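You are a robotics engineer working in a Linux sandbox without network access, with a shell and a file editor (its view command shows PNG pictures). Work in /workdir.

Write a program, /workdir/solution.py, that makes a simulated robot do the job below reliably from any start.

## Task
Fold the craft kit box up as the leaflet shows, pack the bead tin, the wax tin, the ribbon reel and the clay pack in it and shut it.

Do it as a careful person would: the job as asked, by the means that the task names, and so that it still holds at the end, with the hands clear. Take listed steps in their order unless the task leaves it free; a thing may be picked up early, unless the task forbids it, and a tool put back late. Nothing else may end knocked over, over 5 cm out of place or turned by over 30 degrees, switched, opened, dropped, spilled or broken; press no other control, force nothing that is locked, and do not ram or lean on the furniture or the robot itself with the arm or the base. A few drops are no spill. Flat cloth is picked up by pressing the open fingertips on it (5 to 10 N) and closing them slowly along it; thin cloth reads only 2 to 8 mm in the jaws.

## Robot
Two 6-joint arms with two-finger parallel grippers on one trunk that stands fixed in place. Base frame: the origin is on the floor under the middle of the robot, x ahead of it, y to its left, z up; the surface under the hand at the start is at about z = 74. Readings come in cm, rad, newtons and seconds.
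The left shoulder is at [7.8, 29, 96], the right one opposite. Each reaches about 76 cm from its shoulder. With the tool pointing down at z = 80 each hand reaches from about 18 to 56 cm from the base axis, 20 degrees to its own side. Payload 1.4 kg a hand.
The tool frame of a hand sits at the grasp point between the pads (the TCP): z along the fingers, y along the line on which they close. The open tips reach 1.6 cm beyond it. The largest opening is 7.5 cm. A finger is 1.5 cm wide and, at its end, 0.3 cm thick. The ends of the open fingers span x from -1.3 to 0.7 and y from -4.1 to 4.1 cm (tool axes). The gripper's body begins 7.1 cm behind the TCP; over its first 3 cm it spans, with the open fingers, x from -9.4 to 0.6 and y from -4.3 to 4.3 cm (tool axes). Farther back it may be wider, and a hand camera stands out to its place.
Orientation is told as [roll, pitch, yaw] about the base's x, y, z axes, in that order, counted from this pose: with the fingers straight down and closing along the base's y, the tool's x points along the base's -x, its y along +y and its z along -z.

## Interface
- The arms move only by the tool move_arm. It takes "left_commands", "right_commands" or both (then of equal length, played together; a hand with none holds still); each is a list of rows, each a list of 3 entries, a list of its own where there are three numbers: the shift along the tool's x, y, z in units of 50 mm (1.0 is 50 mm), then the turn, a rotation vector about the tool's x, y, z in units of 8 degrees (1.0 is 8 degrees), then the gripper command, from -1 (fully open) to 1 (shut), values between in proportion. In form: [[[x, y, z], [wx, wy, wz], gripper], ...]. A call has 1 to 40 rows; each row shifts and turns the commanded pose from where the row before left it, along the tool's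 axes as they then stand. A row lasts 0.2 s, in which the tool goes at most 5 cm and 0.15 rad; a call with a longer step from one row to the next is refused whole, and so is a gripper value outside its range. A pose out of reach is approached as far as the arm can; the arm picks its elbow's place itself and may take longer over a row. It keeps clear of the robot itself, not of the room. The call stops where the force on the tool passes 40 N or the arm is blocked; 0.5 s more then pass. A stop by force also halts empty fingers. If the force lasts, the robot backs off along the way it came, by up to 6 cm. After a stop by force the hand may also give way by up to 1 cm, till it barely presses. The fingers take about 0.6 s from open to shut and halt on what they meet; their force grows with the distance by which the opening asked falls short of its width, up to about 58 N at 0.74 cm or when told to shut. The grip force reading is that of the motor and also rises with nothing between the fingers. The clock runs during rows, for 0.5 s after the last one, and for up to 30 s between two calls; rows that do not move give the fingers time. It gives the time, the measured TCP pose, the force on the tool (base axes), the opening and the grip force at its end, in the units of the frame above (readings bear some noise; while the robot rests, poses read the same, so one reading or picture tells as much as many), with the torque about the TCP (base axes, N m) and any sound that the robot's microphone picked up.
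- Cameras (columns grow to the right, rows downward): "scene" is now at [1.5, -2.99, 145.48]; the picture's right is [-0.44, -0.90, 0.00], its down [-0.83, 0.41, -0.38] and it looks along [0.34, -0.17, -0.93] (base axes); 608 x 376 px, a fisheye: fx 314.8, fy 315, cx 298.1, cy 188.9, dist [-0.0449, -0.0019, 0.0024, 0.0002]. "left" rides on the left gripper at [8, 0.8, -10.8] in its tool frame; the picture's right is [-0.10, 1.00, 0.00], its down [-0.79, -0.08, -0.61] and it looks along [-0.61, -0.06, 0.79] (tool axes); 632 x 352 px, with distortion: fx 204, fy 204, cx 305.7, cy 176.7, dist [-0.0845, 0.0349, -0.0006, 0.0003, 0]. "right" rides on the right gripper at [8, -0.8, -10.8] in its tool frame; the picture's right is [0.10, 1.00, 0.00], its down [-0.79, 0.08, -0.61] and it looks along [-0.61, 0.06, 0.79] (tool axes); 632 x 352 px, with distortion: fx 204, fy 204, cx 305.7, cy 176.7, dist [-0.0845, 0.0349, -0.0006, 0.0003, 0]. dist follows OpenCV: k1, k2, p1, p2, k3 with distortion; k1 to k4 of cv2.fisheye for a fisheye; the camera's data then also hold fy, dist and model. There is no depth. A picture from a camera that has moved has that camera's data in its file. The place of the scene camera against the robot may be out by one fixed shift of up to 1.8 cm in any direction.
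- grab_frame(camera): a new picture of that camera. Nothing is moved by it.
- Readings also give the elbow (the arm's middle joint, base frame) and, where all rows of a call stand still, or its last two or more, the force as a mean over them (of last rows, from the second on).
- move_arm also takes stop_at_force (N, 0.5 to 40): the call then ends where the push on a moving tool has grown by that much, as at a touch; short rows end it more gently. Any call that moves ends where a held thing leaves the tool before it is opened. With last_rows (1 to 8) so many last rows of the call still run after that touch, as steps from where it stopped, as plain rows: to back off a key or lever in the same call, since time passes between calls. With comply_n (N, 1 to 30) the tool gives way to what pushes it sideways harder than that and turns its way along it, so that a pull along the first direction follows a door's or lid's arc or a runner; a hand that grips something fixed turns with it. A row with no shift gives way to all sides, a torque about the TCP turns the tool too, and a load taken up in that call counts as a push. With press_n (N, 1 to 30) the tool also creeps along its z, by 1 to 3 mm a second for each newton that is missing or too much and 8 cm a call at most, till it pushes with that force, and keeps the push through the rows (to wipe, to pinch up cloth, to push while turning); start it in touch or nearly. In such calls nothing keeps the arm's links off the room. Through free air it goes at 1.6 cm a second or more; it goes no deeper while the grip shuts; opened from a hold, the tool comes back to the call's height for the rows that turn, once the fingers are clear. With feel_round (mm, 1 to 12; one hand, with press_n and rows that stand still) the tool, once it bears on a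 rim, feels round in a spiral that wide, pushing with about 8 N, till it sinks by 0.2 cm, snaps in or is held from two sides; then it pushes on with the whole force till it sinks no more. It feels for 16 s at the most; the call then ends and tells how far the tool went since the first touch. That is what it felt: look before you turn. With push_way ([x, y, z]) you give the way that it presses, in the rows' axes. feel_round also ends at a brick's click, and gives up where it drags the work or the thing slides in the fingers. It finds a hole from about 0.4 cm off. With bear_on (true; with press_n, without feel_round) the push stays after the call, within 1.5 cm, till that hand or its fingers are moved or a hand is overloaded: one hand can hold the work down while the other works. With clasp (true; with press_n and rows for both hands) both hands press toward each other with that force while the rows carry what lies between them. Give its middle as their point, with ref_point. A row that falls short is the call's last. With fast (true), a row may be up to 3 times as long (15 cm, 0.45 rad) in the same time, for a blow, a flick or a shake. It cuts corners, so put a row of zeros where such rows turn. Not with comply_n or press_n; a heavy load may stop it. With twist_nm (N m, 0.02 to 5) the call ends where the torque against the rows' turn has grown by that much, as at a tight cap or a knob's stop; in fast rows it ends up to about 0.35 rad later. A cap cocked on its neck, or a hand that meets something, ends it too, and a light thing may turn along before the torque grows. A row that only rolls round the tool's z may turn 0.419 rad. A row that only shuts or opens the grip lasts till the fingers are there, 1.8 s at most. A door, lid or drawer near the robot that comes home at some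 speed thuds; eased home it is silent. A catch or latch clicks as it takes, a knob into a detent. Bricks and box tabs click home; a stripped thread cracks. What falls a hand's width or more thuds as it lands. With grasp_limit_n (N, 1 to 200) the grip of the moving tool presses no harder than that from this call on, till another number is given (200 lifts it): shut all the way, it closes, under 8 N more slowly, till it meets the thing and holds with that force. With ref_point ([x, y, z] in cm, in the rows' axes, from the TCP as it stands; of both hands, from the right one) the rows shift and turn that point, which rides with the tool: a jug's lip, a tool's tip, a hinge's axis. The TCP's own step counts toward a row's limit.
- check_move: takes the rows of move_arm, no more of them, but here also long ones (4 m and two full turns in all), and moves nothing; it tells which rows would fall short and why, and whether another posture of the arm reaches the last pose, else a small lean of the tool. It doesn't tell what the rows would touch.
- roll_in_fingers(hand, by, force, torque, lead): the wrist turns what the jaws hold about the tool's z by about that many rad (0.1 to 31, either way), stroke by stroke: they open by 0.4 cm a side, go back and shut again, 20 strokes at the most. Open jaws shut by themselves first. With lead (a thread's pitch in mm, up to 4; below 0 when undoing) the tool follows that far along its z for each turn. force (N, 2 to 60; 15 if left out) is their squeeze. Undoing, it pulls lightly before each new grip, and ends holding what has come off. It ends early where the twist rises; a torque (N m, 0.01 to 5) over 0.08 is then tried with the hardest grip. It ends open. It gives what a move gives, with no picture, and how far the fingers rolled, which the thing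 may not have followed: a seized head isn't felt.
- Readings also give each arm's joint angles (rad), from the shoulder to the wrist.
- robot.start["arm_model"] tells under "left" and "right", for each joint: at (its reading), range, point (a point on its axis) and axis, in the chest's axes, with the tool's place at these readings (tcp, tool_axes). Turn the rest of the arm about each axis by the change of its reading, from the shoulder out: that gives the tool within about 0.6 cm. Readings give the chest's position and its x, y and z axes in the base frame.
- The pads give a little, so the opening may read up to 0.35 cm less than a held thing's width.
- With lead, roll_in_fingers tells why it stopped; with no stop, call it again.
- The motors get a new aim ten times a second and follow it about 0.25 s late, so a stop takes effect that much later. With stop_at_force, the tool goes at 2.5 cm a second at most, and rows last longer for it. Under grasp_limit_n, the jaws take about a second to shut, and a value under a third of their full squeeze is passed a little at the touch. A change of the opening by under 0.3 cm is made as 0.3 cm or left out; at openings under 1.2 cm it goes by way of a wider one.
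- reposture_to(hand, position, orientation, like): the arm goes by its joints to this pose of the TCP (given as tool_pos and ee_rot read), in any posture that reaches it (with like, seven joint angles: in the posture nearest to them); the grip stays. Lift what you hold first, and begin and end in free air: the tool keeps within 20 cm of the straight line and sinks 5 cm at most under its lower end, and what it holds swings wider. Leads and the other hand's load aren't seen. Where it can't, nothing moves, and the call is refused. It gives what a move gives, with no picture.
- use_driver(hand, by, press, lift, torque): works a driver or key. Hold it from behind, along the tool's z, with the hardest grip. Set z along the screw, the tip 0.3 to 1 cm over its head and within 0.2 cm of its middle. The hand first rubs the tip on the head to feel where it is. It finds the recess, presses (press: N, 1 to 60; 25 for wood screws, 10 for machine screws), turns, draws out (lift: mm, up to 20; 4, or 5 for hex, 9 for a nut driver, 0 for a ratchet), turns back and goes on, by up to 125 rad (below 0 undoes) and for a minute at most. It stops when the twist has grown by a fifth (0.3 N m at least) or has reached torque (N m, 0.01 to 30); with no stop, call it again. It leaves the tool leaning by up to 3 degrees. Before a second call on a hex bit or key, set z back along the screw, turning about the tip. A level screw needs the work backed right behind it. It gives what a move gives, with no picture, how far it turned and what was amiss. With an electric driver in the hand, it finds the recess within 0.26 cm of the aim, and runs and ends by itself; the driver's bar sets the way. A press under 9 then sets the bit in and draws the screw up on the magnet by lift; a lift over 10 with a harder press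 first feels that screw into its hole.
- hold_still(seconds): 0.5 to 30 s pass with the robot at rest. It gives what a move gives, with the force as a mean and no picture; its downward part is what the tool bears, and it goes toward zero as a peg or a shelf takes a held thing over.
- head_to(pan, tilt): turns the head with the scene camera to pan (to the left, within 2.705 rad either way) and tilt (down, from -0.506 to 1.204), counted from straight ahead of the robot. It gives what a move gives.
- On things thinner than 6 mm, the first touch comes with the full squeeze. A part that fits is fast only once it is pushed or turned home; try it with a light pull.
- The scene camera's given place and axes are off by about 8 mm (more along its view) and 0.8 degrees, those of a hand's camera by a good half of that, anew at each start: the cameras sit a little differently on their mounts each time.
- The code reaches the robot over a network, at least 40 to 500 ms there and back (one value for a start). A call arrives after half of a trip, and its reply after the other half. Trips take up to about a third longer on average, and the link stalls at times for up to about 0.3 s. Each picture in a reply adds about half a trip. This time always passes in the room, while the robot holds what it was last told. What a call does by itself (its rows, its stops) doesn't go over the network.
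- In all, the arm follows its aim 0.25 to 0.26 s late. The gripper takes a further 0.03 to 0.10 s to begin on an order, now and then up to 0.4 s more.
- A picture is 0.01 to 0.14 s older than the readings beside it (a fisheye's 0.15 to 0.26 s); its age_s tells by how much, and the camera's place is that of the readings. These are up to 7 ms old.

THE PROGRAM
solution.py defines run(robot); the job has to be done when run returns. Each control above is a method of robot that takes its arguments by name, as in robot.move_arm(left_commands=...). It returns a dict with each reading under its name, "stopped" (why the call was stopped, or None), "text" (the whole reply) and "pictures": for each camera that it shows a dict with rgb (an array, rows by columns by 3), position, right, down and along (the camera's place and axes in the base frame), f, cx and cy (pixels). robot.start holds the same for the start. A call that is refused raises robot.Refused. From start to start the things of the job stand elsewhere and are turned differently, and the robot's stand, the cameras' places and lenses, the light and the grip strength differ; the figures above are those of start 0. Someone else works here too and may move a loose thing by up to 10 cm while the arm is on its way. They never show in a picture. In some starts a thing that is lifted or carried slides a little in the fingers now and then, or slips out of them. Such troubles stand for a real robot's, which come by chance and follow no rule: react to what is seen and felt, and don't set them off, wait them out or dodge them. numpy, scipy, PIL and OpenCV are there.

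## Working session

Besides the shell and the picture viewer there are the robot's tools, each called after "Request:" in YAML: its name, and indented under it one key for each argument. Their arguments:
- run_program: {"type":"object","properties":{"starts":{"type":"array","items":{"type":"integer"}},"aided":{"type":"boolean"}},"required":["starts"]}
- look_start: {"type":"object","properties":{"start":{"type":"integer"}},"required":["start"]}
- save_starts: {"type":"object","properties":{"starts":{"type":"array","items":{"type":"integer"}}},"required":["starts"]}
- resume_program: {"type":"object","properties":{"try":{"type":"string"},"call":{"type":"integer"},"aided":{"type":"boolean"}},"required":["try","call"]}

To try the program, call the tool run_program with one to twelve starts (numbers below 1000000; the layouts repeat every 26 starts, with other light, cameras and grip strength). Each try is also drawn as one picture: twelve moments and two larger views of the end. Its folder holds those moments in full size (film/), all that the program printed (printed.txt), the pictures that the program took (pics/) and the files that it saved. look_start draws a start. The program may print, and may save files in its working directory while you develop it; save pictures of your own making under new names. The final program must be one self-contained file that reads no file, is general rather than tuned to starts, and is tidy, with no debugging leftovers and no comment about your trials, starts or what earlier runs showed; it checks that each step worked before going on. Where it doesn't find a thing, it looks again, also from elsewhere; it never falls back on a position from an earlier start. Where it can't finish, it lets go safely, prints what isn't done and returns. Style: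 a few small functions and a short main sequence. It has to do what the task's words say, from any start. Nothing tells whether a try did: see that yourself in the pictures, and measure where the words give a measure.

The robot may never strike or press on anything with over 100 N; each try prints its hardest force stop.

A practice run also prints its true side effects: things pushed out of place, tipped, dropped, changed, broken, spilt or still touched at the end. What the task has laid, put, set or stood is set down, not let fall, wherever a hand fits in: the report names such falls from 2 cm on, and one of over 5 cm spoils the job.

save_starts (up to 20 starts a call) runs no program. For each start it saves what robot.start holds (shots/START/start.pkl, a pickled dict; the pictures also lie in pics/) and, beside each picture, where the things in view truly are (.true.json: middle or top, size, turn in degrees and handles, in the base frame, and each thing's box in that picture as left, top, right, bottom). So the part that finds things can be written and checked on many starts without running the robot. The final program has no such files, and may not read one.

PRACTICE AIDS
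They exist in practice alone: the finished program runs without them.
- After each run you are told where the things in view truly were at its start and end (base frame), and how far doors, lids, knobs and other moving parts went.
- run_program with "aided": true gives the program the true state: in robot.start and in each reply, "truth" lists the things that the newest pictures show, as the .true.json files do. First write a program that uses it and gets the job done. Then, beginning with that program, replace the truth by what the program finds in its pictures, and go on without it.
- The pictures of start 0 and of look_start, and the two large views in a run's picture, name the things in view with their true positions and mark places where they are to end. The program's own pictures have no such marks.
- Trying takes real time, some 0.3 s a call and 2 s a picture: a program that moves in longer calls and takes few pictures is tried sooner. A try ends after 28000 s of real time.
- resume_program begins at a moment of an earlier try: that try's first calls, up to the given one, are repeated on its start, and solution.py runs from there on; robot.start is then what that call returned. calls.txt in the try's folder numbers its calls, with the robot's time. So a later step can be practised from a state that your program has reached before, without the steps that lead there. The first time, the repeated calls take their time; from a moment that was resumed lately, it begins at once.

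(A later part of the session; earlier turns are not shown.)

```bash
cd /workdir; cat dev/devlib.py dev/x3.py dev/mk.sh dev/logs.sh dev/mock.py dev/mall.sh dev/sub.py; ls runs | tail -20
```

```text
import pickle, time, functools
LOG = open('log.txt', 'w'); CALLS = open('moves.txt', 'w'); T = {}; SHOTS = []; G = type('G', (), dict(n=0, moved=0, job=None, old={}, old2={}, pics=[], t0=time.time()))
def say(*a): print(*[round(float(x), 1) if isinstance(x, (float, np.floating)) else x for x in a], file=LOG, flush=True)
def note_truth(r):
    for t in r.get('truth', []): T[t['name']] = dict(t, when=G.n)
_call = Rig.call
def dev_call(s, control, **a):
    r = _call(s, control, **a); note_truth(r); G.n += 1; G.moved = G.n
    for arm in getattr(s, 'arms', ()):
        if arm.name + '_commands' in a:
            (p, R), (p0, R0) = arm.reading(), arm.aim
            print(G.n, arm.name[0], 'rows', len(a[arm.name + '_commands']), 't%.1f' % r['time_s'], 'at', fmt(arm.point(arm.way.off)), 'miss', fmt(arm.point(arm.way.off) - arm.way.at), 'lead', fmt(p0 - p), '%.0f deg' % np.degrees(Rotation.from_matrix(R.T @ R0).magnitude()),
                  'want', fmt(arm.way.force, 0), 'F', fmt(arm.read('ft_force'), 0), 'w%.1f/%.1f' % (arm.width(), arm.way.width), 'g%.0f' % arm.read('grip_force'), state(G.old2), file=CALLS, flush=True)
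    if r['stopped']: say('   STOP', G.n, r['stopped'][:120])
    for l in r['text'].lower().split('\n'):
        if any(x in l for x in ('sound', 'heard', 'click', 'thud', 'micro', 'short', 'reach', 'body')) and l[:40] != (r['stopped'] or '').lower()[:40]: say('   TEXT', G.n, l[:170])
    return r
Rig.call = dev_call
def dev_picture(s, camera):
    x = s.robot.grab_frame(camera=camera); note_truth(x); G.n = getattr(G, 'n', 0) + 1; return x['pictures'][camera]
Rig.picture = dev_picture
def fmt(v, p=1): return ','.join('%.*f' % (p, x) for x in v)
def state(old=G.old):
    if 'craft kit box' not in T: return ''
    b = true_box(T); new = {k: round(v) for k, v in b.angles.items() if abs(v - old.get(k, 0)) >= 1.5}; old.update(new)
    return '[%.1f %.1f y%d%s] ' % (b.x, b.y, b.yaw, ' t%d' % b.tilt if b.tilt else '') + ' '.join('%s%d' % (SHORT[k], v) for k, v in new.items())
def log(arm, tag=''):
    b, w = G.job.box.tilted(0), arm.way
    say('  %s %s at %s err %s F %s w%.1f |' % (tag, arm.name[0], fmt(b.local(arm.point(w.off))), fmt((arm.point(w.off) - w.at) @ b.R), fmt(arm.read('ft_force') @ b.R, 0), arm.width()), state())
def raw(b): return (b.x, b.y, b.yaw, b.angles, b.tilt)
_update = Sight.update
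def dev_update(s, views):
    pre = (raw(s.box), s.errors.copy(), s.doubt.copy()); guesses = s.guesses; ok = _update(s, views); n = len(SHOTS)
    SHOTS.append(dict(views=[(v.camera, v.picture, v.pivots, v.turns, v.balls) for v in views], pre=pre, guesses=guesses, T=dict(T), ok=ok, box=raw(s.box), errors=s.errors, cp=snapshot(G.job)))
    for v in views: cv2.imwrite('look%03d%s.jpg' % (n, v.camera[0]), draw(s.box, v, 1))
    if 'craft kit box' in T:
        b = true_box(T); bad = {SHORT[k]: '%d/%d' % (s.box.angles[k], v) for k, v in b.angles.items() if abs(s.box.angles[k] - v) > (6 if 'ear' not in k or v > 0 else 15) and any(NAMES.get(m[14:], m[14:]) == k and t['when'] >= G.moved for m, t in T.items())}
        off = vec(s.box.x - b.x, s.box.y - b.y, s.box.yaw - b.yaw, s.box.tilt - b.tilt)
        if not ok or bad or abs(off[2:]).max() > 4 or abs(off[:2]).max() > 2.2: say('   look', n, ''.join(v.camera[0] for v in views), ok, fmt(off), bad)
    elif not ok: say('   look', n, ''.join(v.camera[0] for v in views), ok)
    return ok
Sight.update = dev_update
_arrange = Job.arrange
def dev_arrange(s, *a, **k):
    t = time.time(); plans = _arrange(s, *a, **k); t = time.time() - t
    if max(p.cost for p in plans) > 15 or len(plans) > 1: say('   plans', *['%s%.0f%s' % (p.arm.name[0], p.cost, p.notes if len(str(p.notes)) < 40 else '') for p in plans])
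    return plans
Job.arrange = dev_arrange
_slide = Job.slide
def dev_slide(s, plan, goal):
    b = s.box; _slide(s, plan, goal); say('   slide %s%.0f' % (plan.arm.name[0], plan.cost), *[fmt((x.x, x.y, x.yaw), 0) for x in (b, goal, s.box)])
Job.slide = dev_slide
_look = Job.look
def dev_look(s, *a, **k):
    _look(s, *a, **k)
    if getattr(G, 'tag', None): say(G.tag, 'c%d t%d' % (G.n, s.rig.reply['time_s']), '#%d' % (len(SHOTS) - 1), state() or ' '.join('%s%d' % (SHORT[n], x) for n, x in s.box.angles.items() if abs(x) > 2)); G.tag = None
Job.look = dev_look
def traced(name):
    f = globals()[name]
    def g(*a, **k):
        r = f(*a, **k); G.tag = (getattr(G, 'tag', None) or '') + ' ' + name; return r
    globals()[name] = g
_withdraw = Job.withdraw
def dev_withdraw(s):
    import sys; say('   HALTED c%d' % G.n, str(sys.exc_info()[1])[:20]); _withdraw(s)
Job.withdraw = dev_withdraw
def dump(): pickle.dump(SHOTS, open('shots.pkl', 'wb'))
def snapshot(job):
    s = job.sight
    return dict(n=G.n, box=raw(job.box), errors=s.errors, doubt=s.doubt, fingers={k: list(v) for k, v in s.fingers.items()}, room=job.room and job.room.__dict__, T=dict(T))
def checkpoint(job, name):
    pickle.dump(dict(snapshot(job), stage=name), open('cp_%s.pkl' % name, 'wb'))
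    say('== %s c%d t%d real %d' % (name, G.n, job.rig.reply['time_s'], time.time() - G.t0))
def begin(robot, cp=None):
    job = G.job = Job(robot); note_truth(robot.start)
    if cp is None:
        job.survey(); say('room', job.room.tray, job.room.leaflet, state())
    else:
        import base64; c = pickle.loads(base64.b64decode(cp[min(cp, key=lambda t: abs(t - robot.start['time_s']))])); s = job.sight; s.box, s.errors, s.doubt, s.fingers = Box(*c['box']), c['errors'], c['doubt'], c['fingers']
        job.room = Room.__new__(Room); job.room.__dict__ = c['room']; T.update({k: v for k, v in c['T'].items() if k not in T}); G.n = c['n']; G.stage = c.get('stage')
        for arm in job.rig.arms:
            e = s.errors[CAMERAS[arm.name]]; arm.offsets, arm.shift = np.radians(e[:6]), e[6:]; arm.anchor()
    return job
def guarded(f):
    def run(robot):
        try: f(robot)
        except (Failed, Halted) as e: say('FAILED', e)
        finally:
            if G.job and getattr(G, 'quiet', True): G.job.rig.picture('scene'); say('last', state())
            dump(); say('end real %d' % (time.time() - G.t0))
    return run
for n in ('catch', 'overfold', 'lock'): traced(n)
_pe = push_ear
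def push_ear(job, ear, plan, guesses):
    t = ' %s %s' % (SHORT[ear], 'press' if plan.ways[0].width else 'sweep'); G.tag = None
    ap = job.approach
    def approach(*a, **k):
        w = ap(*a, **k); G.tag = t; return w
    job.approach = approach
    try: _pe(job, ear, plan, guesses)
    finally: del job.approach
STEPS = dict(sides=raise_sides, ears=fold_ears, front=fold_front)
@guarded
def run(robot):
    job = begin(robot, CP); names = list(STEPS)
    for n in names[names.index(G.stage) + 1 if CP else 0:]: STEPS[n](job); checkpoint(job, n)
#!/bin/bash
# mk.sh exp.py [checkpoint.pkl ...]
cd /workdir/dev; cat p[0-5]_*.py truth.py devlib.py > ../solution.py; x=$1; shift; cd /workdir
python3 - "$@" >> solution.py <<'PY'
import sys, base64, pickle, os
cps = {}
for f in sys.argv[1:]:
    d = open(f, 'rb').read(); n = pickle.loads(d)['n']; run = os.path.dirname(f)
    t = [float(l.split()[1]) for l in open(run + '/calls.txt') if l.split()[0] == str(n)][0]
    cps[t] = base64.b64encode(d).decode(); print('resume', os.path.basename(run), n, t, file=sys.stderr)
print('CP=%r' % (cps or None))
PY
cat dev/$x >> solution.py; python3 -m py_compile solution.py
#!/bin/bash
# logs.sh [run number] : logs of all starts of a run
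cd /workdir; n=${1:-$(ls runs | tail -1 | cut -c1-3)}
for d in runs/${n}_*; do echo "##### $d"; cut -c1-${2:-220} $d/log.txt; grep -A12 Traceback $d/printed.txt | tail -6; done; date
# dry run without the simulator: python3 dev/mock.py "<python statements using job>" starts...
exec(open('/workdir/dev/vt.py').read())
import traceback
class Fake:
    class Refused(Exception): pass
    def __init__(s, st):
        s.start = start(st); s.r = {k: v for k, v in s.start.items() if k != 'pictures'}; s.calls = s.rows = 0; s.least = 9; s.worst = {}
        s.pose = {n: (vec(*s.r[n + '_tool_pos']), Rotation.from_euler('xyz', s.r[n + '_ee_rot']).as_matrix() @ DOWN) for n in ('left', 'right')}
    def out(s):
        for n, (p, R) in s.pose.items(): s.r[n + '_tool_pos'], s.r[n + '_ee_rot'] = p, Rotation.from_matrix(R @ DOWN).as_euler('xyz')
        s.calls += 1; s.r['time_s'] += .9; return dict(s.r)
    def note(s, k, v, *more):
        if v < s.worst.get(k, (99,))[0]: s.worst[k] = (round(float(v), 2), s.tag, *more)
    def move_arm(s, left_commands=None, right_commands=None, **o):
        assert not (left_commands and right_commands) or len(left_commands) == len(right_commands)
        for i in range(len(left_commands or right_commands)):
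            for n, rows in (('left', left_commands), ('right', right_commands)):
                if not rows: continue
                assert 1 <= len(rows) <= 40
                d, w, g = rows[i]; assert np.linalg.norm(d) <= 1 and np.linalg.norm(w) * np.radians(8) <= .15 and -1 <= g <= 1
                p, R = s.pose[n]; s.pose[n] = p + R @ vec(*d) * 5, R @ Rotation.from_rotvec(vec(*w) * np.radians(8)).as_matrix()
                s.r['text'] = ''; s.r[n + '_gripper_width'] = max((1 - g) / 2 * OPEN, s.thick)
                s.note('slack', slack(inverse(1 if n == 'left' else -1, *s.pose[n])))
            balls = [arm_balls(sd, inverse(sd, *s.pose[n]), s.r[n + '_gripper_width']) for n, sd in (('left', 1), ('right', -1))]
            s.note('apart', apart(*balls)); c = np.array([s.room.clearance(b, False) - RADII for b in balls]); i = np.unravel_index(c.argmin(), c.shape); s.note('room', c.min(), i[1], np.array(balls)[i].round())
            s.rows += 1; s.r['time_s'] += .2
        return s.out()
    thick = .3; tag = ''
    def reposture_to(s, hand, position, orientation): s.pose[hand] = vec(*position), Rotation.from_euler('xyz', orientation).as_matrix() @ DOWN; return s.out()
    def head_to(s, **k): return s.out()
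    def hold_still(s, **k): return s.out()
def mock_look(s, *arms, scene=True):
    s.looks += len(arms or s.busy()) + scene; g = s.sight.guesses[-1]; s.sight.guesses = ({},)
    s.sight.box = s.box.folded(**{k: np.float64(min(a, s.box.angles[k] + 55) if k in FLAPS else min(a, 88) if k in EARS else a) for k, a in g.items()})
Arm.miss = lambda s: np.zeros(3)
Job.look = mock_look
_sl, _ar = Job.slide, Job.arrange
def sl(s, plan, goal): s.notes.append('>%s%.0f(%d,%d,%d)' % (plan.arm.name[0], plan.cost, goal.x, goal.y, goal.yaw)); s.rig.robot.tag = 'slide'; _sl(s, plan, goal)
def ar(s, *a, **k):
    t = time.time(); n = sys._getframe(1).f_code.co_name; p = _ar(s, *a, **k); s.rig.robot.tag = n; s.slow = max(s.slow, time.time() - t)
    s.notes.append('+'.join('%s%.0f' % (x.arm.name[0], x.cost) for x in p)); return p
Job.slide, Job.arrange = sl, ar
def mock(st, **angles):
    T = LAY[st]; f = Fake(st); job = Job(f); job.notes, job.looks, job.slow = [], 0, 0
    job.sight.box = true_box(T).folded(**angles); t = T['supplies tray']; l = [v for k, v in T.items() if 'leaflet' in k or 'stand' in k]
    f.room = job.room = Room(vec(*t['centre'][:2], t['yaw'] % 90), LEAF[st], TAB[st])
    for arm in job.rig.arms: arm.go(Way(vec(29, 28 * arm.side, TABLE + 24), DOWN, TIP, OPEN, np.zeros(3)), step=3)
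    f.worst = {}; return job
TAB = pickle.load(open('/workdir/tmp/tab.pkl', 'rb'))
LEAF = pickle.load(open('/workdir/tmp/leaf.pkl', 'rb'))
if __name__ == '__main__' and len(sys.argv) > 1:
    for st in map(int, sys.argv[2:] or range(26)):
        job = mock(st); f = job.rig.robot; t = time.time(); b = job.box
        try: exec(sys.argv[1])
        except Failed as e: job.notes.append('FAILED %s' % e)
        print(st, '(%d,%d,%d)' % (b.x, b.y, b.yaw), *job.notes, '| c%d t%d p%d cpu%d/%d' % (f.calls, f.r['time_s'], job.looks, time.time() - t, job.slow), *['%s%s' % (k, v) for k, v in f.worst.items() if v[0] < {'slack': .02, 'apart': 1.5, 'room': -2}[k]], flush=True)
#!/bin/bash
cd /workdir; python3 dev/mock.py "$1" $(seq 0 12) > tmp/m1.txt 2>&1 & python3 dev/mock.py "$1" $(seq 13 25) > tmp/m2.txt 2>&1; wait; cat tmp/m1.txt tmp/m2.txt
def sub(f, *pairs):
    p='/workdir/dev/'+f; s=open(p).read()
    for a,b in pairs:
        assert s.count(a)==1,(f,a,s.count(a)); s=s.replace(a,b)
    open(p,'w').write(s)
049_start16
049_start4
050_start1
051_start10
051_start12
051_start14
051_start20
051_start4
052_start0
052_start10
052_start13
052_start20
053_start0
054_start13
055_start0
056_start0
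056_start1
056_start12
056_start19
056_start23
```

```bash
cd /workdir; dev/logs.sh 056 200
```

```text
##### runs/056_start0
room [ 52.3 -17.   79.9] [50.8 58.9 -2.5] [37.7 16.8 y-8] 
 catch c21 t39 #2 [37.7 17.1 y-8] 
 catch c32 t68 #4 [37.8 17.5 y-9] LS15
 catch c43 t96 #6 [37.7 17.1 y-9] LS30
 catch c54 t124 #8 [37.7 17.5 y-9] LS68
 overfold c63 t143 #10 [37.7 17.2 y-9] LS75
 overfold c72 t163 #12 [37.6 16.9 y-9] LS78
 catch c83 t192 #14 [37.7 17.0 y-9] RS14
 catch c94 t220 #16 [38.1 18.2 y-9] RS29
 catch c105 t249 #18 [38.2 18.2 y-9] RS70
 overfold c114 t268 #20 [38.3 18.5 y-10] RS79 rfe-7 rbe-7
 overfold c123 t288 #22 [38.4 18.7 y-10] RS83 rfe-9 rbe-9
== sides c123 t288 real 405
   slide l0 37,18,-10 31,12,-10 31,12,-10
   plans l01 r9(330, 15, 120, (15, 15)) r4(0, 0)
 rbe sweep c140 t326 #27 [32.4 13.0 y-9] LS85 RS76 rbe64
 rbe press c146 t341 #29 [32.4 13.0 y-9] RS79 rbe88
   slide r0 32,13,-9 31,3,21 31,4,21
   plans r0-1 l7(330, 15, 240, (30, 15)) l4(0, -20)
 lbe sweep c168 t385 #35 [31.4 4.7 y20] LS75 lbe62 RS84
 lbe press c174 t400 #37 [31.4 4.7 y20] LS77 lbe89
   slide l2 30,4,20 52,18,0 52,18,-1
   plans l01 r7(150, 15, 60, (30, 15)) r4(0, 40)
 rfe sweep c196 t454 #43 [53.0 18.5 y0] LS84 RS77 rfe55
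 rfe press c202 t473 #45 [53.0 18.5 y0] RS82 rfe88
   plans r4-1 l18(90, 30, 0, (15, 15)) l4(0, 40)
   look 48 l True -1.1,-0.1,0.7,0.1 {'RS': '81/70'}
   look 49 ls True -0.9,-0.2,0.7,0.1 {'RS': '77/70'}
 lfe sweep c217 t505 #49 [53.0 18.2 y0] LS72 lfe54 RS70
 lfe press c223 t522 #51 [53.3 18.1 y-1] LS78 lfe82
== ears c227 t527 real 890
   plans l41 r5(1, 0, 40, 30)
   HALTED c254 a hand has strayed
FAILED the front wall is not locked
last [62.0 22.7 y12] F52 T13 I2 RS83
end real 1003
##### runs/056_start1
room [58.8  0.  34.9] [19.1 59.  45.9] [33.3 11.1 y43] 
   slide l0 33,11,43 34,21,43 34,18,39
   STOP 24 stopped in row 2 (left hand): the held thing left the tool; the commanded pose is now the measured one
   HALTED c24 stopped in row 2 (le
 catch c41 t84 #6 [34.1 18.3 y40] RS34
 catch c52 t110 #8 [34.2 18.3 y40] RS73
 overfold c61 t128 #10 [34.1 18.5 y39] RS78 rfe-4 rbe-4
 overfold c70 t147 #12 [34.1 18.6 y39] RS82 rfe-9 rbe-9
   slide l2 34,19,39 46,21,19 46,21,20
   STOP 82 stopped in row 22 (left hand): the held thing left the tool; the commanded pose is now the measured one
   HALTED c82 stopped in row 22 (l
   STOP 83 stopped (left hand): the held thing left the tool; the commanded pose is now the measured one
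 catch c99 t214 #18 [46.4 20.3 y19] LS34
 catch c110 t240 #20 [46.2 20.6 y19] LS69
 overfold c119 t258 #22 [46.2 20.5 y19] LS76 lfe-4 lbe-4
 overfold c128 t276 #24 [46.2 20.4 y19] LS79
== sides c128 t276 real 396
   plans l01 r11(330, 15, 0, (30, 30)) r9(0, 20)
   HALTED c135 a hand has strayed
 rfe sweep c144 t311 #27 [47.1 23.6 y16] rfe2
   slide l0 47,24,15 46,24,35 46,24,34
   plans l01 r11(330, 15, 0, (30, 30)) r4(0, 40)
 rfe sweep c161 t346 #32 [46.2 25.1 y37] LS86 RS79 rfe56
 rfe press c167 t360 #34 [46.1 25.0 y37] rfe86
   slide l2 46,25,36 31,6,46 31,7,46
   plans r0-1 l15(30, 15, 180, (15, 15)) l3(0, -40)
 lbe sweep c190 t412 #40 [31.6 6.5 y47] LS76 lbe59 RS85
 lbe press c196 t426 #42 [31.6 6.5 y47] lbe89
   slide l15 31,6,46 37,-3,116 36,-3,115
   plans l3-1 r16(180, 15, 0, (15, 15)) r3(180, 40)
 lfe sweep c218 t477 #48 [36.4 -2.8 y115] lfe58
 lfe press c224 t490 #50 [36.4 -2.8 y115] lfe91
   plans r21 l8(300, 15, 180, (30, 30)) l4(180, -40)
   look 54 ls True -0.2,0.2,0.4,-0.0 {'rbe': '-8/23'}
 rbe sweep c239 t524 #54 [36.9 -2.9 y113] LS85 RS70 rbe23
   look 55 lrs True -0.2,0.1,-0.9,-0.0 {'rbe': '-5/23'}
   plans r21 l8(300, 15, 180, (30, 30)) l4(180, -40)
   look 56 r True -0.2,0.2,-1.0,-0.0 {'rbe': '-4/23'}
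   look 57 l True -0.2,0.1,0.2,-0.0 {'rbe': '-2/23'}
 rbe sweep c254 t555 #58 [37.0 -3.1 y112] RS66 rbe27
   plans r21 l8(270, 15, 240, (30, 30)) l6(180, -30)
 rbe sweep c269 t585 #62 [36.8 -3.3 y112] rbe51
 rbe press c275 t602 #64 [37.8 -4.4 y108] RS79
   plans r01 l16(180, 0)
 rbe press c290 t631 #68 [37.8 -4.3 y109] RS81 rbe81
== ears c294 t636 real 1047
   plans l16-1 r3(-1, 0, -30, 30)
   look 73 lrs True -0.3,-0.0,-0.6,0.0 {'LS': '82/88'}
 lock c326 t704 #73 [37.3 -4.1 y108] F90 T76 I102 B2 LS89 RS89 rfe90
== front c326 t704 real 1126
last [37.3 -4.1 y108] 
end real 1128
##### runs/056_start12
room [ 35.  -20.7  52.3] [ 53.5  48.4 -16.2] [42.0 11.6 y9] 
   plans l23(-4, 1, 0)
 catch c21 t36 #2 [42.1 11.4 y9] RS13
   plans l22(-2, 1, 0)
 catch c32 t62 #4 [42.3 11.9 y8] RS27
   plans l20(-4, 1, 0)
 catch c43 t89 #6 [42.5 11.7 y8] RS67
   slide r0 41,11,7 46,9,-33 46,10,-32
 overfold c61 t130 #10 [47.5 10.8 y-32] RS76
 overfold c70 t149 #12 [47.6 11.0 y-33] RS81 rfe-5 rbe-5
   look 14 ls True -1.3,-0.3,0.8,-0.0 {'RS': '87/80'}
   slide l0 47,11,-33 40,9,-43 40,9,-42
 catch c88 t187 #16 [41.3 9.0 y-43] LS16
   STOP 93 stopped in row 22 (left hand): the held thing left the tool; the commanded pose is now the measured one
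   HALTED c93 stopped in row 22 (l
   look 18 s True -1.2,-0.2,0.8,0.0 {'LS': '21/30'}
 catch c110 t238 #20 [40.9 8.4 y-42] LS70
 overfold c119 t256 #22 [40.5 7.9 y-41] LS79 lfe-4 lbe-4
 overfold c128 t275 #24 [40.3 7.8 y-41] LS84 lfe-11 lbe-11
== sides c128 t275 real 404
   slide l0 39,8,-41 34,15,-41 34,14,-40
   plans l01 r8(0, 0, 0, (30, 15)) r3(0, -30)
 rbe sweep c145 t312 #29 [35.1 14.4 y-40] RS78 rbe61
 rbe press c151 t325 #31 [35.0 14.4 y-40] RS76 rbe87
   slide l0 34,14,-40 46,6,-10 46,6,-10
   plans r0-1 l17(90, 30, 0, (15, 15)) l16(0, 0)
 lfe sweep c174 t374 #37 [47.3 6.6 y-11] LS78 lfe56 RS84
 lfe press c180 t389 #39 [47.3 6.7 y-11] LS81 lfe77
   slide l0 46,7,-10 46,9,-20 46,9,-20
   plans l01 r14(150, 15, 120, (30, 15)) r16(180, 20)
 rfe sweep c202 t439 #45 [47.1 8.9 y-20] LS85 RS78 rfe56
 rfe press c208 t453 #47 [47.2 9.0 y-20] RS80 rfe83
   slide r0 46,9,-20 31,3,30 31,4,29
   plans r3-1 l20(30, 15, 0, (30, 30)) l4(0, -10)
   look 52 l True -1.2,-0.4,1.3,0.1 {'RS': '81/69'}
   look 53 ls True -1.0,-0.4,0.7,0.1 {'RS': '75/69'}
 lbe sweep c230 t503 #53 [31.7 4.6 y27] LS79 lbe59 RS69
 lbe press c236 t517 #55 [31.7 4.6 y27] LS80 lbe87
== ears c240 t521 real 884
   slide r0 31,4,28 46,3,-12 46,3,-12
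   plans r2-1 l15(1, 3, -20, 20)
   look 62 lrs True -0.9,-0.1,0.8,0.1 {'lfe': '78/89'}
 lock c293 t614 #62 [47.7 4.0 y-13] F90 T76 I103 LS89 lfe90 RS89 rfe90
== front c293 t614 real 1044
last [47.7 4.0 y-13] 
end real 1046
##### runs/056_start19
room [56.9 -9.4 59.1] [65.1 59.1 -9.7] [48.0 21.5 y-2] 
 catch c21 t34 #2 [48.1 21.8 y-3] RS20
 catch c32 t59 #4 [48.1 22.5 y-2] RS34
   look 5 l False 1.0,0.4,-0.4,-0.0 {}
 catch c44 t84 #7 [48.1 22.2 y-2] RS69
 overfold c53 t101 #9 [48.2 22.4 y-3] RS75
 overfold c62 t119 #11 [48.2 22.5 y-3] RS80 rfe-7 rbe-8
 catch c73 t145 #13 [48.2 22.7 y-3] LS19
 catch c84 t170 #15 [48.2 22.2 y-3] LS30
 catch c95 t196 #17 [48.2 22.6 y-3] LS67
 overfold c104 t213 #19 [48.1 22.3 y-2] LS74
 overfold c113 t230 #21 [48.1 22.2 y-2] LS79 lfe-4 lbe-4
== sides c113 t230 real 356
   slide l0 49,23,-2 52,21,-22 52,21,-22
   plans r4-1 l6(120, 15, 0, (30, 15)) l4(0, 40)
   look 25 l True 0.2,0.5,0.0,-0.0 {'RS': '81/70'}
   look 26 ls True 0.4,0.6,0.3,-0.0 {'RS': '81/70'}
 lfe sweep c131 t273 #26 [51.6 20.3 y-22] LS69 lfe53 RS70
   look 27 l True 0.4,0.6,0.1,-0.0 {'RS': '79/70'}
   look 28 ls True 0.1,0.5,0.0,-0.0 {'lfe': '78/71', 'RS': '76/70'}
 lfe press c137 t289 #28 [52.1 20.3 y-23] LS75 lfe72
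   look 29 lrs True 0.3,0.7,0.4,-0.0 {'lfe': '78/71'}
   look 30 l True 0.4,0.6,0.3,-0.0 {'lfe': '78/71'}
   look 31 ls True 0.4,0.5,0.2,-0.0 {'lfe': '78/71'}
   slide l2 52,21,-23 55,15,-3 55,15,-3
   plans l01 r7(150, 15, 60, (30, 15)) r4(0, 40)
   look 32 l True 0.3,0.5,0.4,-0.0 {'lfe': '78/71'}
   look 33 r True -0.1,0.6,0.4,0.0 {'lfe': '78/71'}
   look 34 rs True -0.1,0.4,-0.9,0.0 {'lfe': '77/71'}
 rfe sweep c159 t336 #34 [54.7 14.8 y-2] LS84 RS74 rfe33
   plans l01 r7(150, 15, 60, (30, 15)) r4(0, 40)
 rfe sweep c174 t366 #38 [54.8 15.0 y-2] 
   plans l01 r7(150, 15, 60, (30, 15)) r4(0, 40)
 rfe sweep c189 t397 #42 [54.9 15.0 y-1] RS72
   plans l01 r7(150, 15, 60, (30, 15)) r4(0, 40)
 rfe sweep c204 t427 #46 [55.0 15.1 y0] 
   plans l01 r7(150, 15, 60, (30, 15)) r4(0, 40)
 rfe sweep c219 t457 #50 [55.1 15.0 y1] 
   plans l01 r7(150, 15, 60, (30, 15)) r4(0, 40)
 rfe sweep c234 t488 #54 [55.2 15.0 y1] 
FAILED the right front ear is not folded in
last [55.2 15.0 y1] LS79
end real 857
##### runs/056_start23
room [ 39.  -16.7  15.8] [52.8 51.8 -6.9] [31.6 20.5 y-13] 
 catch c21 t39 #2 [31.5 20.0 y-13] RS15
 catch c32 t67 #4 [31.4 19.6 y-12] RS29
 catch c43 t95 #6 [31.3 19.1 y-12] RS66
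 overfold c52 t115 #8 [31.5 19.5 y-12] RS77 rfe-4 rbe-4
 overfold c61 t134 #10 [31.5 19.5 y-12] RS80 rfe-7 rbe-7
 overfold c70 t155 #12 [31.7 19.7 y-12] RS84 rfe-9 rbe-9
   slide r0 31,20,-13 43,12,-33 42,12,-33
 catch c90 t214 #16 [43.6 12.4 y-32] LS14
 catch c101 t242 #18 [43.2 11.5 y-32] LS29
 catch c112 t272 #20 [43.0 11.1 y-32] LS58
 overfold c121 t291 #22 [43.1 11.2 y-32] LS45
 catch c132 t316 #24 [43.3 11.6 y-33] LS78
 overfold c141 t336 #26 [43.3 11.4 y-32] LS82 lfe-5 lbe-5
== sides c141 t336 real 483
   plans r0-1 l16(120, 30, 0, (15, 15)) l7(0, 30)
 lfe sweep c152 t366 #29 [43.3 11.0 y-34] LS80 lfe13
   plans r0-1 l25(120, 30, 0, (15, 15)) l4(0, 40)
 lfe sweep c167 t400 #33 [43.3 10.7 y-35] 
   plans r0-1 l28(120, 30, 0, (15, 15)) l4(0, 40)
 lfe sweep c182 t432 #37 [43.4 10.5 y-36] 
   plans r0-1 l34(120, 30, 0, (15, 15)) l4(0, 40)
 lfe sweep c197 t465 #41 [43.5 10.4 y-37] LS78
   look 44 ls True 2.8,-2.0,2.1,0.0 {}
   slide l0 42,10,-37 43,9,-27 47,7,-26
   look 45 l True 2.6,-2.2,2.0,0.0 {}
   slide l0 47,7,-26 49,9,14 48,8,13
   plans r5-1 l13(240, 15, 240, (30, 30)) l22(0, -10)
   look 48 l True 0.7,-0.5,-0.4,0.1 {'RS': '82/69'}
   look 49 ls True -1.2,-0.7,-0.3,0.1 {'lfe': '65/71'}
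 lfe sweep c227 t543 #49 [46.2 8.7 y12] lfe72 RS70
 lfe press c233 t561 #51 [46.2 8.6 y12] LS80 lfe79
   look 54 rs True -1.1,-0.3,-0.2,0.0 {'RS': '75/84'}
   slide r2 45,8,12 49,12,-28 49,12,-29
   plans l121 r9(180, 15, 60, (15, 15)) r4(180, 20)
   look 55 l True -1.1,-0.2,-0.2,0.1 {'RS': '75/84'}
   look 56 r True -1.7,-0.3,0.4,0.1 {'RS': '75/84'}
 rfe sweep c256 t618 #57 [50.4 12.6 y-29] LS85 RS82 rfe53
   TEXT 257 right hand out of reach, approached as far as the arm can: row 4 (row 4: the arm would meet the other arm; short by 0.8 cm and 0.052 rad)
   HALTED c257 a pose is out of rea
   TEXT 263 right hand out of reach, approached as far as the arm can: row 2 (row 2: the arm would meet the other arm; short by 0.6 cm and 0.0 rad)
   TEXT 268 right hand out of reach, approached as far as the arm can: row 1 (row 1: the arm would meet the other arm; short by 0.7 cm and 0.0 rad)
   TEXT 273 right hand out of reach, approached as far as the arm can: row 1 (row 1: the arm would meet the other arm; short by 0.5 cm and 0.0 rad)
   TEXT 278 right hand out of reach, approached as far as the arm can: row 1 (row 1: the arm would meet the other arm; short by 0.3 cm and 0.0 rad)
   plans l71 r4(180, 20)
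   TEXT 287 right hand out of reach, approached as far as the arm can: row 33 (row 33: the arm would meet the other arm; short by 1.8 cm and 0.07 rad)
   HALTED c287 a pose is out of rea
   TEXT 293 right hand out of reach, approached as far as the arm can: row 2 (row 2: the arm would meet the other arm; short by 0.9 cm and 0.0 rad)
   TEXT 299 left hand out of reach, approached as far as the arm can: row 10 (row 10: the arm would meet the other arm; short by 2.8 cm and 0.052 rad)
   TEXT 306 left hand out of reach, approached as far as the arm can: row 2 (row 2: the arm would meet the other arm; short by 3.6 cm and 0.087 rad)
   TEXT 313 left hand out of reach, approached as far as the arm can: row 2 (row 2: the arm would meet the other arm; short by 3.3 cm and 0.07 rad)
   plans l71 r4(180, 20)
   TEXT 317 left hand out of reach, approached as far as the arm can: row 10 (row 10: the arm can't take that pose from this posture; short by 1.8 cm and 0.035 rad)
   HALTED c317 a pose is out of rea
   STOP 323 stopped in row 2 (left hand): the arm was blocked; the commanded pose is now the measured one
   STOP 327 stopped in row 3 (left hand): the force on the tool passed its limit at 55 N (the readings are from after the stop); the
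   STOP 330 stopped in row 2 (left hand): the arm was blocked; the commanded pose is now the measured one
   look 61 ls True -1.3,-0.3,-0.1,0.1 {'LS': '81/74'}
   STOP 333 stopped in row 3 (left hand): the arm was blocked; the commanded pose is now the measured one
   TEXT 333 left hand out of reach, approached as far as the arm can: row 2 (row 2: joint 3, 4 at its end (1 is at the shoulder); short by 0.9 cm and 0.017 rad)
   HALTED c333 stopped in row 3 (le
   STOP 340 stopped in row 2 (left hand): the arm was blocked; the commanded pose is now the measured one
   STOP 343 stopped in row 2 (left hand): the arm was blocked; the commanded pose is now the measured one
   look 62 ls True -1.4,-0.3,-0.1,0.1 {'LS': '80/74', 'lfe': '81/61'}
   HALTED c350 a hand has strayed
   look 63 s True -1.4,-0.2,0.1,0.1 {'lfe': '81/61'}
   look 64 l True -1.4,-0.3,0.1,0.1 {'lfe': '81/61'}
   look 65 ls True -1.3,-0.4,-0.1,0.1 {'lfe': '81/61'}
   slide l0 49,12,-29 46,12,-29 47,12,-29
   plans l21 r4(180, 10)
   look 66 l True -1.2,-0.2,-0.6,0.1 {'lfe': '81/61'}
   look 67 r True -1.4,-0.2,0.8,0.1 {'lfe': '81/61'}
   TEXT 370 right hand out of reach, approached as far as the arm can: row 1 (row 1: the arm would meet the other arm; short by 1.4 cm and 0.017 rad)
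   HALTED c370 a pose is out of rea
   TEXT 377 left hand out of reach, approached as far as the arm can: row 9 (row 9: the arm would meet the other arm; short by 1.7 cm and 0.035 rad)
   TEXT 383 left hand out of reach, approached as far as the arm can: row 2 (row 2: the arm would meet the other arm; short by 2.9 cm and 0.07 rad)
   TEXT 389 left hand out of reach, approached as far as the arm can: row 2 (row 2: the arm would meet the other arm; short by 2.9 cm and 0.07 rad)
   TEXT 395 left hand out of reach, approached as far as the arm can: row 2 (row 2: the arm would meet the other arm; short by 3.0 cm and 0.07 rad)
FAILED the right front ear is not folded in
last [48.0 12.8 y-30] LS82 lfe62
end real 1142
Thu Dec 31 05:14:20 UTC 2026
```

```bash
cd /workdir; cat dev/old/ops5.py dev/old/ops6.py; echo ------; cat dev/old/e32.py; echo -----; cat dev/old/e33.py; echo -----; cat dev/old/e34.py
```

```text
def off_table(plan, least=1.5):
    """Adds the cost of coming near the table with anything but the fingers' ends."""
    centres, radii = plan.balls
    big = radii > 0.9
    plan.floor = (centres[:, big, 2] - radii[big]).min() - TABLE
    plan.cost += 15 * max(least - plan.floor, 0)
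    return plan
def blend(a, b, t):
    return Box(*(a.origin + (b.origin - a.origin) * t)[:2], a.yaw + (b.yaw - a.yaw) * t, a.angles)
def tip_ups(arm, s, boxes):
    """Pinches a side wall of the tray and takes it through these places."""
    for u in (-2, 0, 2):
        for slant in range(-10, 51, 10):
            R = turn(1, -slant)
            b = boxes[0]; at = vec(u, s * 8.65, 2.0); back = R @ Z
            ways = [b.way(at + 7 * back, R, 4), b.way(at + 3.5 * back, R, 4), b.way(at, R, 4)]
            ways += [b.way(at, R, 0)._replace(force=-3 * Z) for b in boxes[1:]]
            yield off_table(Plan(arm, ways, abs(slant - 30) * .1, u=u, slant=slant))
def tipping(a, b):
    return [blend(a, b, min(t / 75, 1)).tilted(t, 7.65) for t in (0, 10, 20, 30, 45, 60, 75, 88)] + [b.tilted(50, 7.65)]
EDGE = np.array([(x, 0, 1.6 - h) for h in np.arange(0, 5, .25) for x in (0.7, -1.3 - h)])
def ear_presses(box, arm, s, e):
    for flip in (0, 180):
      for pitch in range(-10, 41, 10):
        R = turn(1, -pitch) @ turn(2, flip)
        edge = (EDGE - TIP) @ (R @ DOWN).T + 1.5 * Z
        lead = (-e * edge[edge[:, 2] < 4.6, 0]).max()
        def way(a, g, w, z=1.5): return box.way(vec(e * (7.32 - a + lead), s * (8.8 - g + w / 2), z), R, w)
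        ways = [way(-4, 3.6, 5, 8), way(-4, 3.6, 5), way(0, 3.6, 5), way(2.2, 3.2, 4.4), way(3.4, 2.4, 3.2), way(4.4, 1.5, 1.9), way(5, 1.35, 1.5),
                way(3, 3, 4.4), way(-1, 3.6, 5), way(-2, 3.6, 5, 8)]
        yield off_table(Plan(arm, ways, 4 * lead, flip=flip, pitch=pitch, lead=lead))
def front_grips(box, arm, then=()):
    for v in (-4, 0, 4):
        for flip in (1, -1):
            for slant in range(-40, 41, 10):
                R = turn(0, slant) @ turn(2, 90 * flip); at = vec(-7.3, v, 2.2)
                yield Plan(arm, [box.way(at + 6 * Z, R, 4), box.way(at, R, 4)] + [b.way(at, R, 4) for b in then], abs(slant) * .1, v=v, flip=flip, slant=slant)
def lid_pushes(box, arm, states):
    for v in (-3, 0, 3):
        for pitch in range(0, 41, 10):
            ways = []; first_pitch = pitch
            for back, lid, force in states:
                pitch = first_pitch * np.interp(back + lid, [45, 100], [1, 0]); R = turn(1, -pitch)
                b = box.folded(back=back, lid=lid); corner = b.on('lid', 26.75, v, -.15)
                if back + lid < 95: at = corner + vec(1.0 + 2.2 * np.tan(np.radians(pitch)), 0, -2.2)
                else: at = b.on('lid', 24.2, v, -.15) + vec(1.0, 0, 0)
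                ways.append(box.way(at, R, 0, b.frame('lid')[0] @ vec(0, 0, force)))
            first = ways[0]._replace(at=ways[0].at + box.R @ vec(2.5, 0, 0), force=np.zeros(3))
            yield Plan(arm, [first._replace(at=first.at + 8 * Z), first] + ways, first_pitch * .3, v=v, pitch=first_pitch)
def flatten(arm, plan, d=4.9, N=20):
    way = plan.notes['way']
    arm.swing(way(-d, 8, 15, 7.5)); arm.go([way(-d, 1.3, 15, 7.5), way(-d, .3, 15, 7.5, N)], step=1.3, grasp_limit_n=200)
    arm.go([way(-d, .3, 28, 5.5, N), way(-d, .3, 28, 3.6, N), way(-d, .3, 20, 2.6, N), way(-d + 1.25, .3, 0, 2.5, N, pin=False), way(-d, .3, 25, 2.6, N * .7)], step=.5)
    arm.go([way(-d, .3, 28, 4.6, N * .7), way(-d, .3, 22, 6, N * .7), way(-d, .3, 20, 7.5, N * .7)], step=.25)
    arm.go([way(-d, 1, 20, 7.5), way(-d, 8, 10, 7.5)], step=2)
def backstops(box, arm):
    for v in (-3, 0):
        for flip in (1, -1):
            for lean in (20, 30):
                for slant in range(-40, 41, 10):
                    R = turn(1, -lean) @ turn(0, slant) @ turn(2, 90 * flip); at = vec(-8.3, v, 1.8)
                    yield Plan(arm, [box.way(at + vec(-2, 0, 7), R, 0), box.way(at - vec(1.5, 0, 0), R, 0), box.way(at, R, 0)], abs(slant) * .1, v=v, flip=flip, slant=slant, lean=lean)
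def lid_pushes(box, arm, states):
    for v in (0, 3):
      for yaw in (0, 45, 90, -45, -90):
       for roll in (0, 15, -15):
        for first_pitch in range(0, 41, 10):
            ways = []
            for back, lid, force in states:
                pitch = first_pitch * np.interp(back + lid, [45, 100], [1, 0]); R = turn(0, roll) @ turn(1, -pitch) @ turn(2, yaw)
                b = box.folded(back=back, lid=lid); corner = b.on('lid', 26.75, v, -.15)
                if back + lid < 95: at = corner + vec(1.0 + 2.2 * np.tan(np.radians(pitch)), 0, -2.2)
                else: at = b.on('lid', 24.2, v, -.15) + vec(np.interp(lid, [45, 80], [1, 0]), 0, 0)
                ways.append(box.way(at, R, 0, b.frame('lid')[0] @ vec(0, 0, force)))
            first = ways[0]._replace(at=ways[0].at + box.R @ vec(2.5, 0, 0), force=np.zeros(3))
            yield Plan(arm, [first._replace(at=first.at + 8 * Z), first] + ways, first_pitch * .3 + abs(roll) * .1, v=v, pitch=first_pitch, yaw=yaw, roll=roll)
WALLS = [p for p in PANELS if p != 'base']
def carries(box, arm, at, size, yaw, slot):
    heading = np.degrees(np.arctan2(at[1] - 30 * arm.side, at[0] - 6))
    for pitch in range(0, 46, 9):
        for a in ([heading + d for d in (0, -25, 25)] if yaw is None else [yaw + 180 * k for k in (-1, 0, 1)]):
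            for b in (0, -90, 90, -20, 20):
                R, S = turn(2, a) @ turn(1, -pitch) @ DOWN, turn(2, b) @ turn(1, -pitch)
                p, q = vec(at[0], at[1], 74.4 + .35 + np.sin(np.radians(pitch))), vec(*slot, .3 + .35 + np.sin(np.radians(pitch)))
                q[:2] += S[:2, 2] * -.5; p[:2] += R[:2, 2] * .5
                ways = [Way(p + Z * z, R, TIP, size + 1, np.zeros(3)) for z in (8, 0)] + [box.way(q + z * Z, S, size + 1) for z in (8, 0)]
                yield off_table(Plan(arm, ways, .1 * pitch + .02 * abs(b), pitch=pitch, a=round(a), b=b).keep_off(box, .5, WALLS))
def lid_hooks(box, arm, states):
    for flip in (1, -1):
        for slant in range(-40, 41, 10):
            ways = []
            for back, lid, r, lean, w, force in states:
                R = turn(1, lean) @ turn(0, slant) @ turn(2, 90 * flip)
                b = box.folded(back=back, lid=lid)
                ways.append(box.way(b.on('lid', 12.45 + r, 0, -.45), R, w, b.frame('lid')[0] @ vec(0, 0, force), finger(w, flip)))
            first = ways[0]._replace(at=ways[0].at + box.R @ vec(4, 0, -.5))
            yield off_table(Plan(arm, [first._replace(at=first.at + box.R @ vec(3, 0, 9)), first] + ways, abs(slant) * .1, flip=flip, slant=slant))
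def tuck_pushes(box, arm, points):
    for flip in (1, -1):
        for slant in range(-30, 31, 10):
            R = turn(0, slant) @ turn(2, 90 * flip)
            yield off_table(Plan(arm, [box.way(vec(u, 0, z), turn(1, -35 if z < 5 else -22) @ R, 0, (F, 0, 0)) for u, z, F in points], abs(slant) * .2, flip=flip, slant=slant))
def lid_pushes(box, arm, states):
    for first_pitch in range(0, 41, 10):
        for roll in (0, -15, 15):
            ways = []
            for back, lid, r, force in states:
                R = turn(0, roll * (back + lid < 100)) @ turn(1, -first_pitch * np.interp(back + lid, [45, 100], [1, 0]))
                b = box.folded(back=back, lid=lid)
                ways.append(box.way(b.on('lid', 12.45 + min(r, 14.3), 0, -.15), R, 7, b.frame('lid')[0] @ vec(0, 0, force), vec(.7, 0, 1.6 - 2.4 * (r > 14))))
            first = ways[0]._replace(at=ways[0].at + box.R @ vec(2.5, 0, 0))
            yield off_table(Plan(arm, [first._replace(at=first.at + 9 * Z), first] + ways, first_pitch * .3 + abs(roll), pitch=first_pitch, roll=roll))
------
def run(robot):
    D, L, R = begin(robot); D.pic('left')
    p = cheapest(flap_plans(D.box, L, 'tuck')); way = p.notes['way']; d = 2.5; N = 22; th = 29; Lg = 3.95
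    L.swing(way(-d, 7, -2, 7.5)); L.go([way(-d, 1.3, -2, 7.5), way(3.75 - d, .15, -2, 7.5, N, pin=False)], step=1.3, grasp_limit_n=200)
    D.go(L, [way(3.75 - d, .15, -2, 4.4, N, pin=False)], 'sq', step=9, still=3, grasp_limit_n=16)
    x = -2.0
    for t, w in ((10, 4.2), (20, 3.5), (30, 3.3)):
        D.go(L, [way(x, .3, t, w, N, side=3)], 't%d' % t, step=.5)
        if D.box.angles['tuck'] > 85: break
    L.go([way(x, .3, 20, 7.5, N / 2)], step=1, grasp_limit_n=200); D.go(L, [way(x, 1, 20, 7.5), way(x, 7, 0, 7.5)], 'out', step=2)
    for name in ('right wing', 'left wing'):
        flatten(L, cheapest(flap_plans(D.box, L, name))); D.log(L, name)
    park(L); D.pic('scene')
    box = D.box; up = box.tilted(box.angles['back'], 7.65); end = Box(37, 10, 42)
    p = cheapest(tip_ups(L, 1, [up, blend(box, end, .5).tilted(18, 7.65), end])); show('down', p)
    L.swing(raised(p.ways[0], 16)); L.go(p.ways[:3], step=1.5); L.grip(0); D.log(L, 'held')
    L.go(p.ways[3:]); L.grip(4); rise(L, 22); park(L); D.pic('scene'); D.log(L, 'free')
    box = D.box; e = box.angles['back']
    states = [(e, 0, 0), (45, 0, .5), (60, 0, .7), (75, 0, 1), (89, 0, 1), (90, 15, 1.5), (90, 30, 1.5), (90, 45, 1.5), (90, 58, 1.5)]
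    h, w = cheapest_pair(corner_grips(box, R), lid_pushes(box, L, states), 2); show('close', w, h)
    R.swing(raised(h.ways[0], 14)); R.go(h.ways); R.grip(0, 40); D.log(R, 'hold')
    L.swing(w.ways[0]); L.go(w.ways[1:2])
    D.go(L, w.ways[2:], 'creased'); D.go(L, w.ways[-2:3:-1], 'back')
    L.go([L.way._replace(at=L.way.at + box.R @ vec(4, 0, 4), force=0 * Z)]); D.pic('scene'); D.log(L, 'off')
-----
def pack(D, R):
    for name, size, slot in (('bead tin', 4.8, (3.1, 3.5)), ('ribbon reel', 5, (3.1, -3.5)), ('wax tin', 4.2, (-2.7, 3.5)), ('clay pack', 3.8, (-2.5, -3.5))):
        t = D.T[name]; p = cheapest(carries(D.box, R, t['centre'], size, t['yaw'] if 'clay' in name else None, slot)); show(name, p)
        w = p.ways
        R.swing(w[0]._replace(width=7.3)); D.go(R, [w[1]._replace(width=7.3)], 'down', step=1.5)
        R.go([w[1]._replace(width=0)], step=9, still=4, grasp_limit_n=5); say(width(R), R.read('grip_force'))
        R.go([w[0]._replace(width=0)], step=1.5); R.swing(w[2]._replace(width=0)); D.go(R, [w[3]._replace(width=0, force=-2 * Z)], 'set', step=1.2)
        R.go([w[3]], step=9, still=2); R.go([w[2]], step=1.5); D.pic('right'); say(D.box.local(vec(*D.T[name]['centre'])), D.T[name]['tilt'])
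def run(robot):
    D, L, R = begin(robot)
    pack(D, R); park(R); D.pic('scene'); say('CALL', D.reply['time_s'])
    box = D.box; e = box.angles['back']
    states = [(e, 0, 13, 60, 0, 0), (45, 0, 11.5, 55, 0, .5), (60, 0, 10, 48, 0, 1), (75, 2, 8.5, 40, 0, 1.5), (88, 6, 7, 37, 0, 2), (90, 20, 6, 37, 3, 3), (90, 35, 5.2, 37, 6, 3.5), (90, 50, 4.8, 37, 6.3, 4), (90, 66, 4.6, 37, 6, 4), (90, 70, 4.6, 37, 5.8, 5), (90, 80, 4.6, 37, 5.8, 12), (90, 90, 4.6, 37, 5.8, 15)]
    points = [(-10.5, 9, 0), (-9.5, 3.6, 0), (-8.2, 3.6, 0), (-11.5, 4, 0), (-11.5, 7.5, 0), (-9.5, 7.5, 0), (-8.5, 7.2, 2), (-7.5, 6.8, 3.5), (-6.6, 6.4, 4.5), (-5.8, 6.1, 4.5)]
    w = cheapest(lid_hooks(box, L, states)); h = cheapest(p.keep_from(last(w)) for p in tuck_pushes(box, R, points)); show('close', w, h)
    R.swing(raised(h.ways[0], 14)); D.go(R, h.ways[:3], 'stop')
    L.swing(w.ways[0]); D.go(L, w.ways[1:2], 'under')
    for k in range(2, 11): D.go(L, [w.ways[k]], str(states[k - 2]))
    for k in range(3, 10):
        D.go(R, [h.ways[k]], str(points[k]))
        if k in (4, 9): D.pic('right')
    for k in range(11, 13): D.go(L, [w.ways[k]], str(states[k - 2]))
    D.pic('right'); D.go(R, [h.ways[4]], 'away'); D.go(L, w.ways[13:], 'home'); D.pic('right')
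    L.grip(7); rise(L, 16); D.log(L, 'off'); D.pic('right'); rise(R, 18); park(L); park(R); D.call('hold_still', seconds=10); D.pic('scene'); D.log(L, 'end')
-----
def run(robot):
    D, L, R = begin(robot)
    box = D.box; e = box.angles['back']
    states = [(e, 0, 15, 0), (45, 0, 15, .3), (60, 1, 15, .5), (75, 3, 15, .8), (88, 6, 15, 1), (90, 18, 11.5, 1.5), (90, 32, 9, 2), (90, 45, 7, 2.5)]
    tucks = [(58, 42, 0, 3), (58, 52, 1.5, 3), (58, 68, 3, 3), (59, 85, 4.5, 3.5), (61, 104, 5, 4), (66, 106, 5, 4), (72, 106, 5, 5), (77, 106, 5, 12), (83, 106, 4, 16)]
    states += [(90, a, 7, F) for a, _, _, F in tucks] + [(90, 90, 7, 16)]
    tips = [box.folded(back=90, lid=a, tuck=t).on('tuck', 30.8, 0, -.15) for a, t, _, _ in tucks]
    points = [(-12, 4.9, 0), (-9.5, 3.6, 0), (-8.2, 3.6, 0), (-12, 4, 0), (-12, tips[0][2] - 1.6, 0)] + [(min(p[0] - .3, -5.7), max(p[2] - 1.6, 5.4), t[2]) for p, t in zip(tips, tucks)]
    w = cheapest(lid_pushes(box, L, states)); h = cheapest(p.keep_from(last(w)) for p in tuck_pushes(box, R, points)); show('close', w, h)
    R.swing(raised(h.ways[0], 14)); D.go(R, h.ways[:3], 'stop')
    L.swing(w.ways[0]); D.go(L, w.ways[1:10], '45')
    new = D.box; w.ways = [carried(x, box, new) for x in w.ways]; h.ways = [carried(x, box, new) for x in h.ways]
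    D.go(L, w.ways[10:11], '58')
    D.go(R, h.ways[3:5], 'clear')
    for k in range(len(tucks)):
        D.together({L: [w.ways[10 + k]], R: [h.ways[5 + k]]}); D.log(R, str(tucks[k])); say('      ', D.tip(L, L.way.off), L.read('ft_force'))
        if k in (0, 4, 6): D.pic('right')
    D.pic('right'); D.go(R, [h.ways[-1]._replace(force=0 * Z), h.ways[4]], 'away'); D.go(L, w.ways[-1:], 'home'); D.pic('right')
    rise(L, 16); D.log(L, 'off'); D.pic('right'); rise(R, 18); park(L); park(R); D.call('hold_still', seconds=10); D.pic('scene'); D.log(L, 'end')
```

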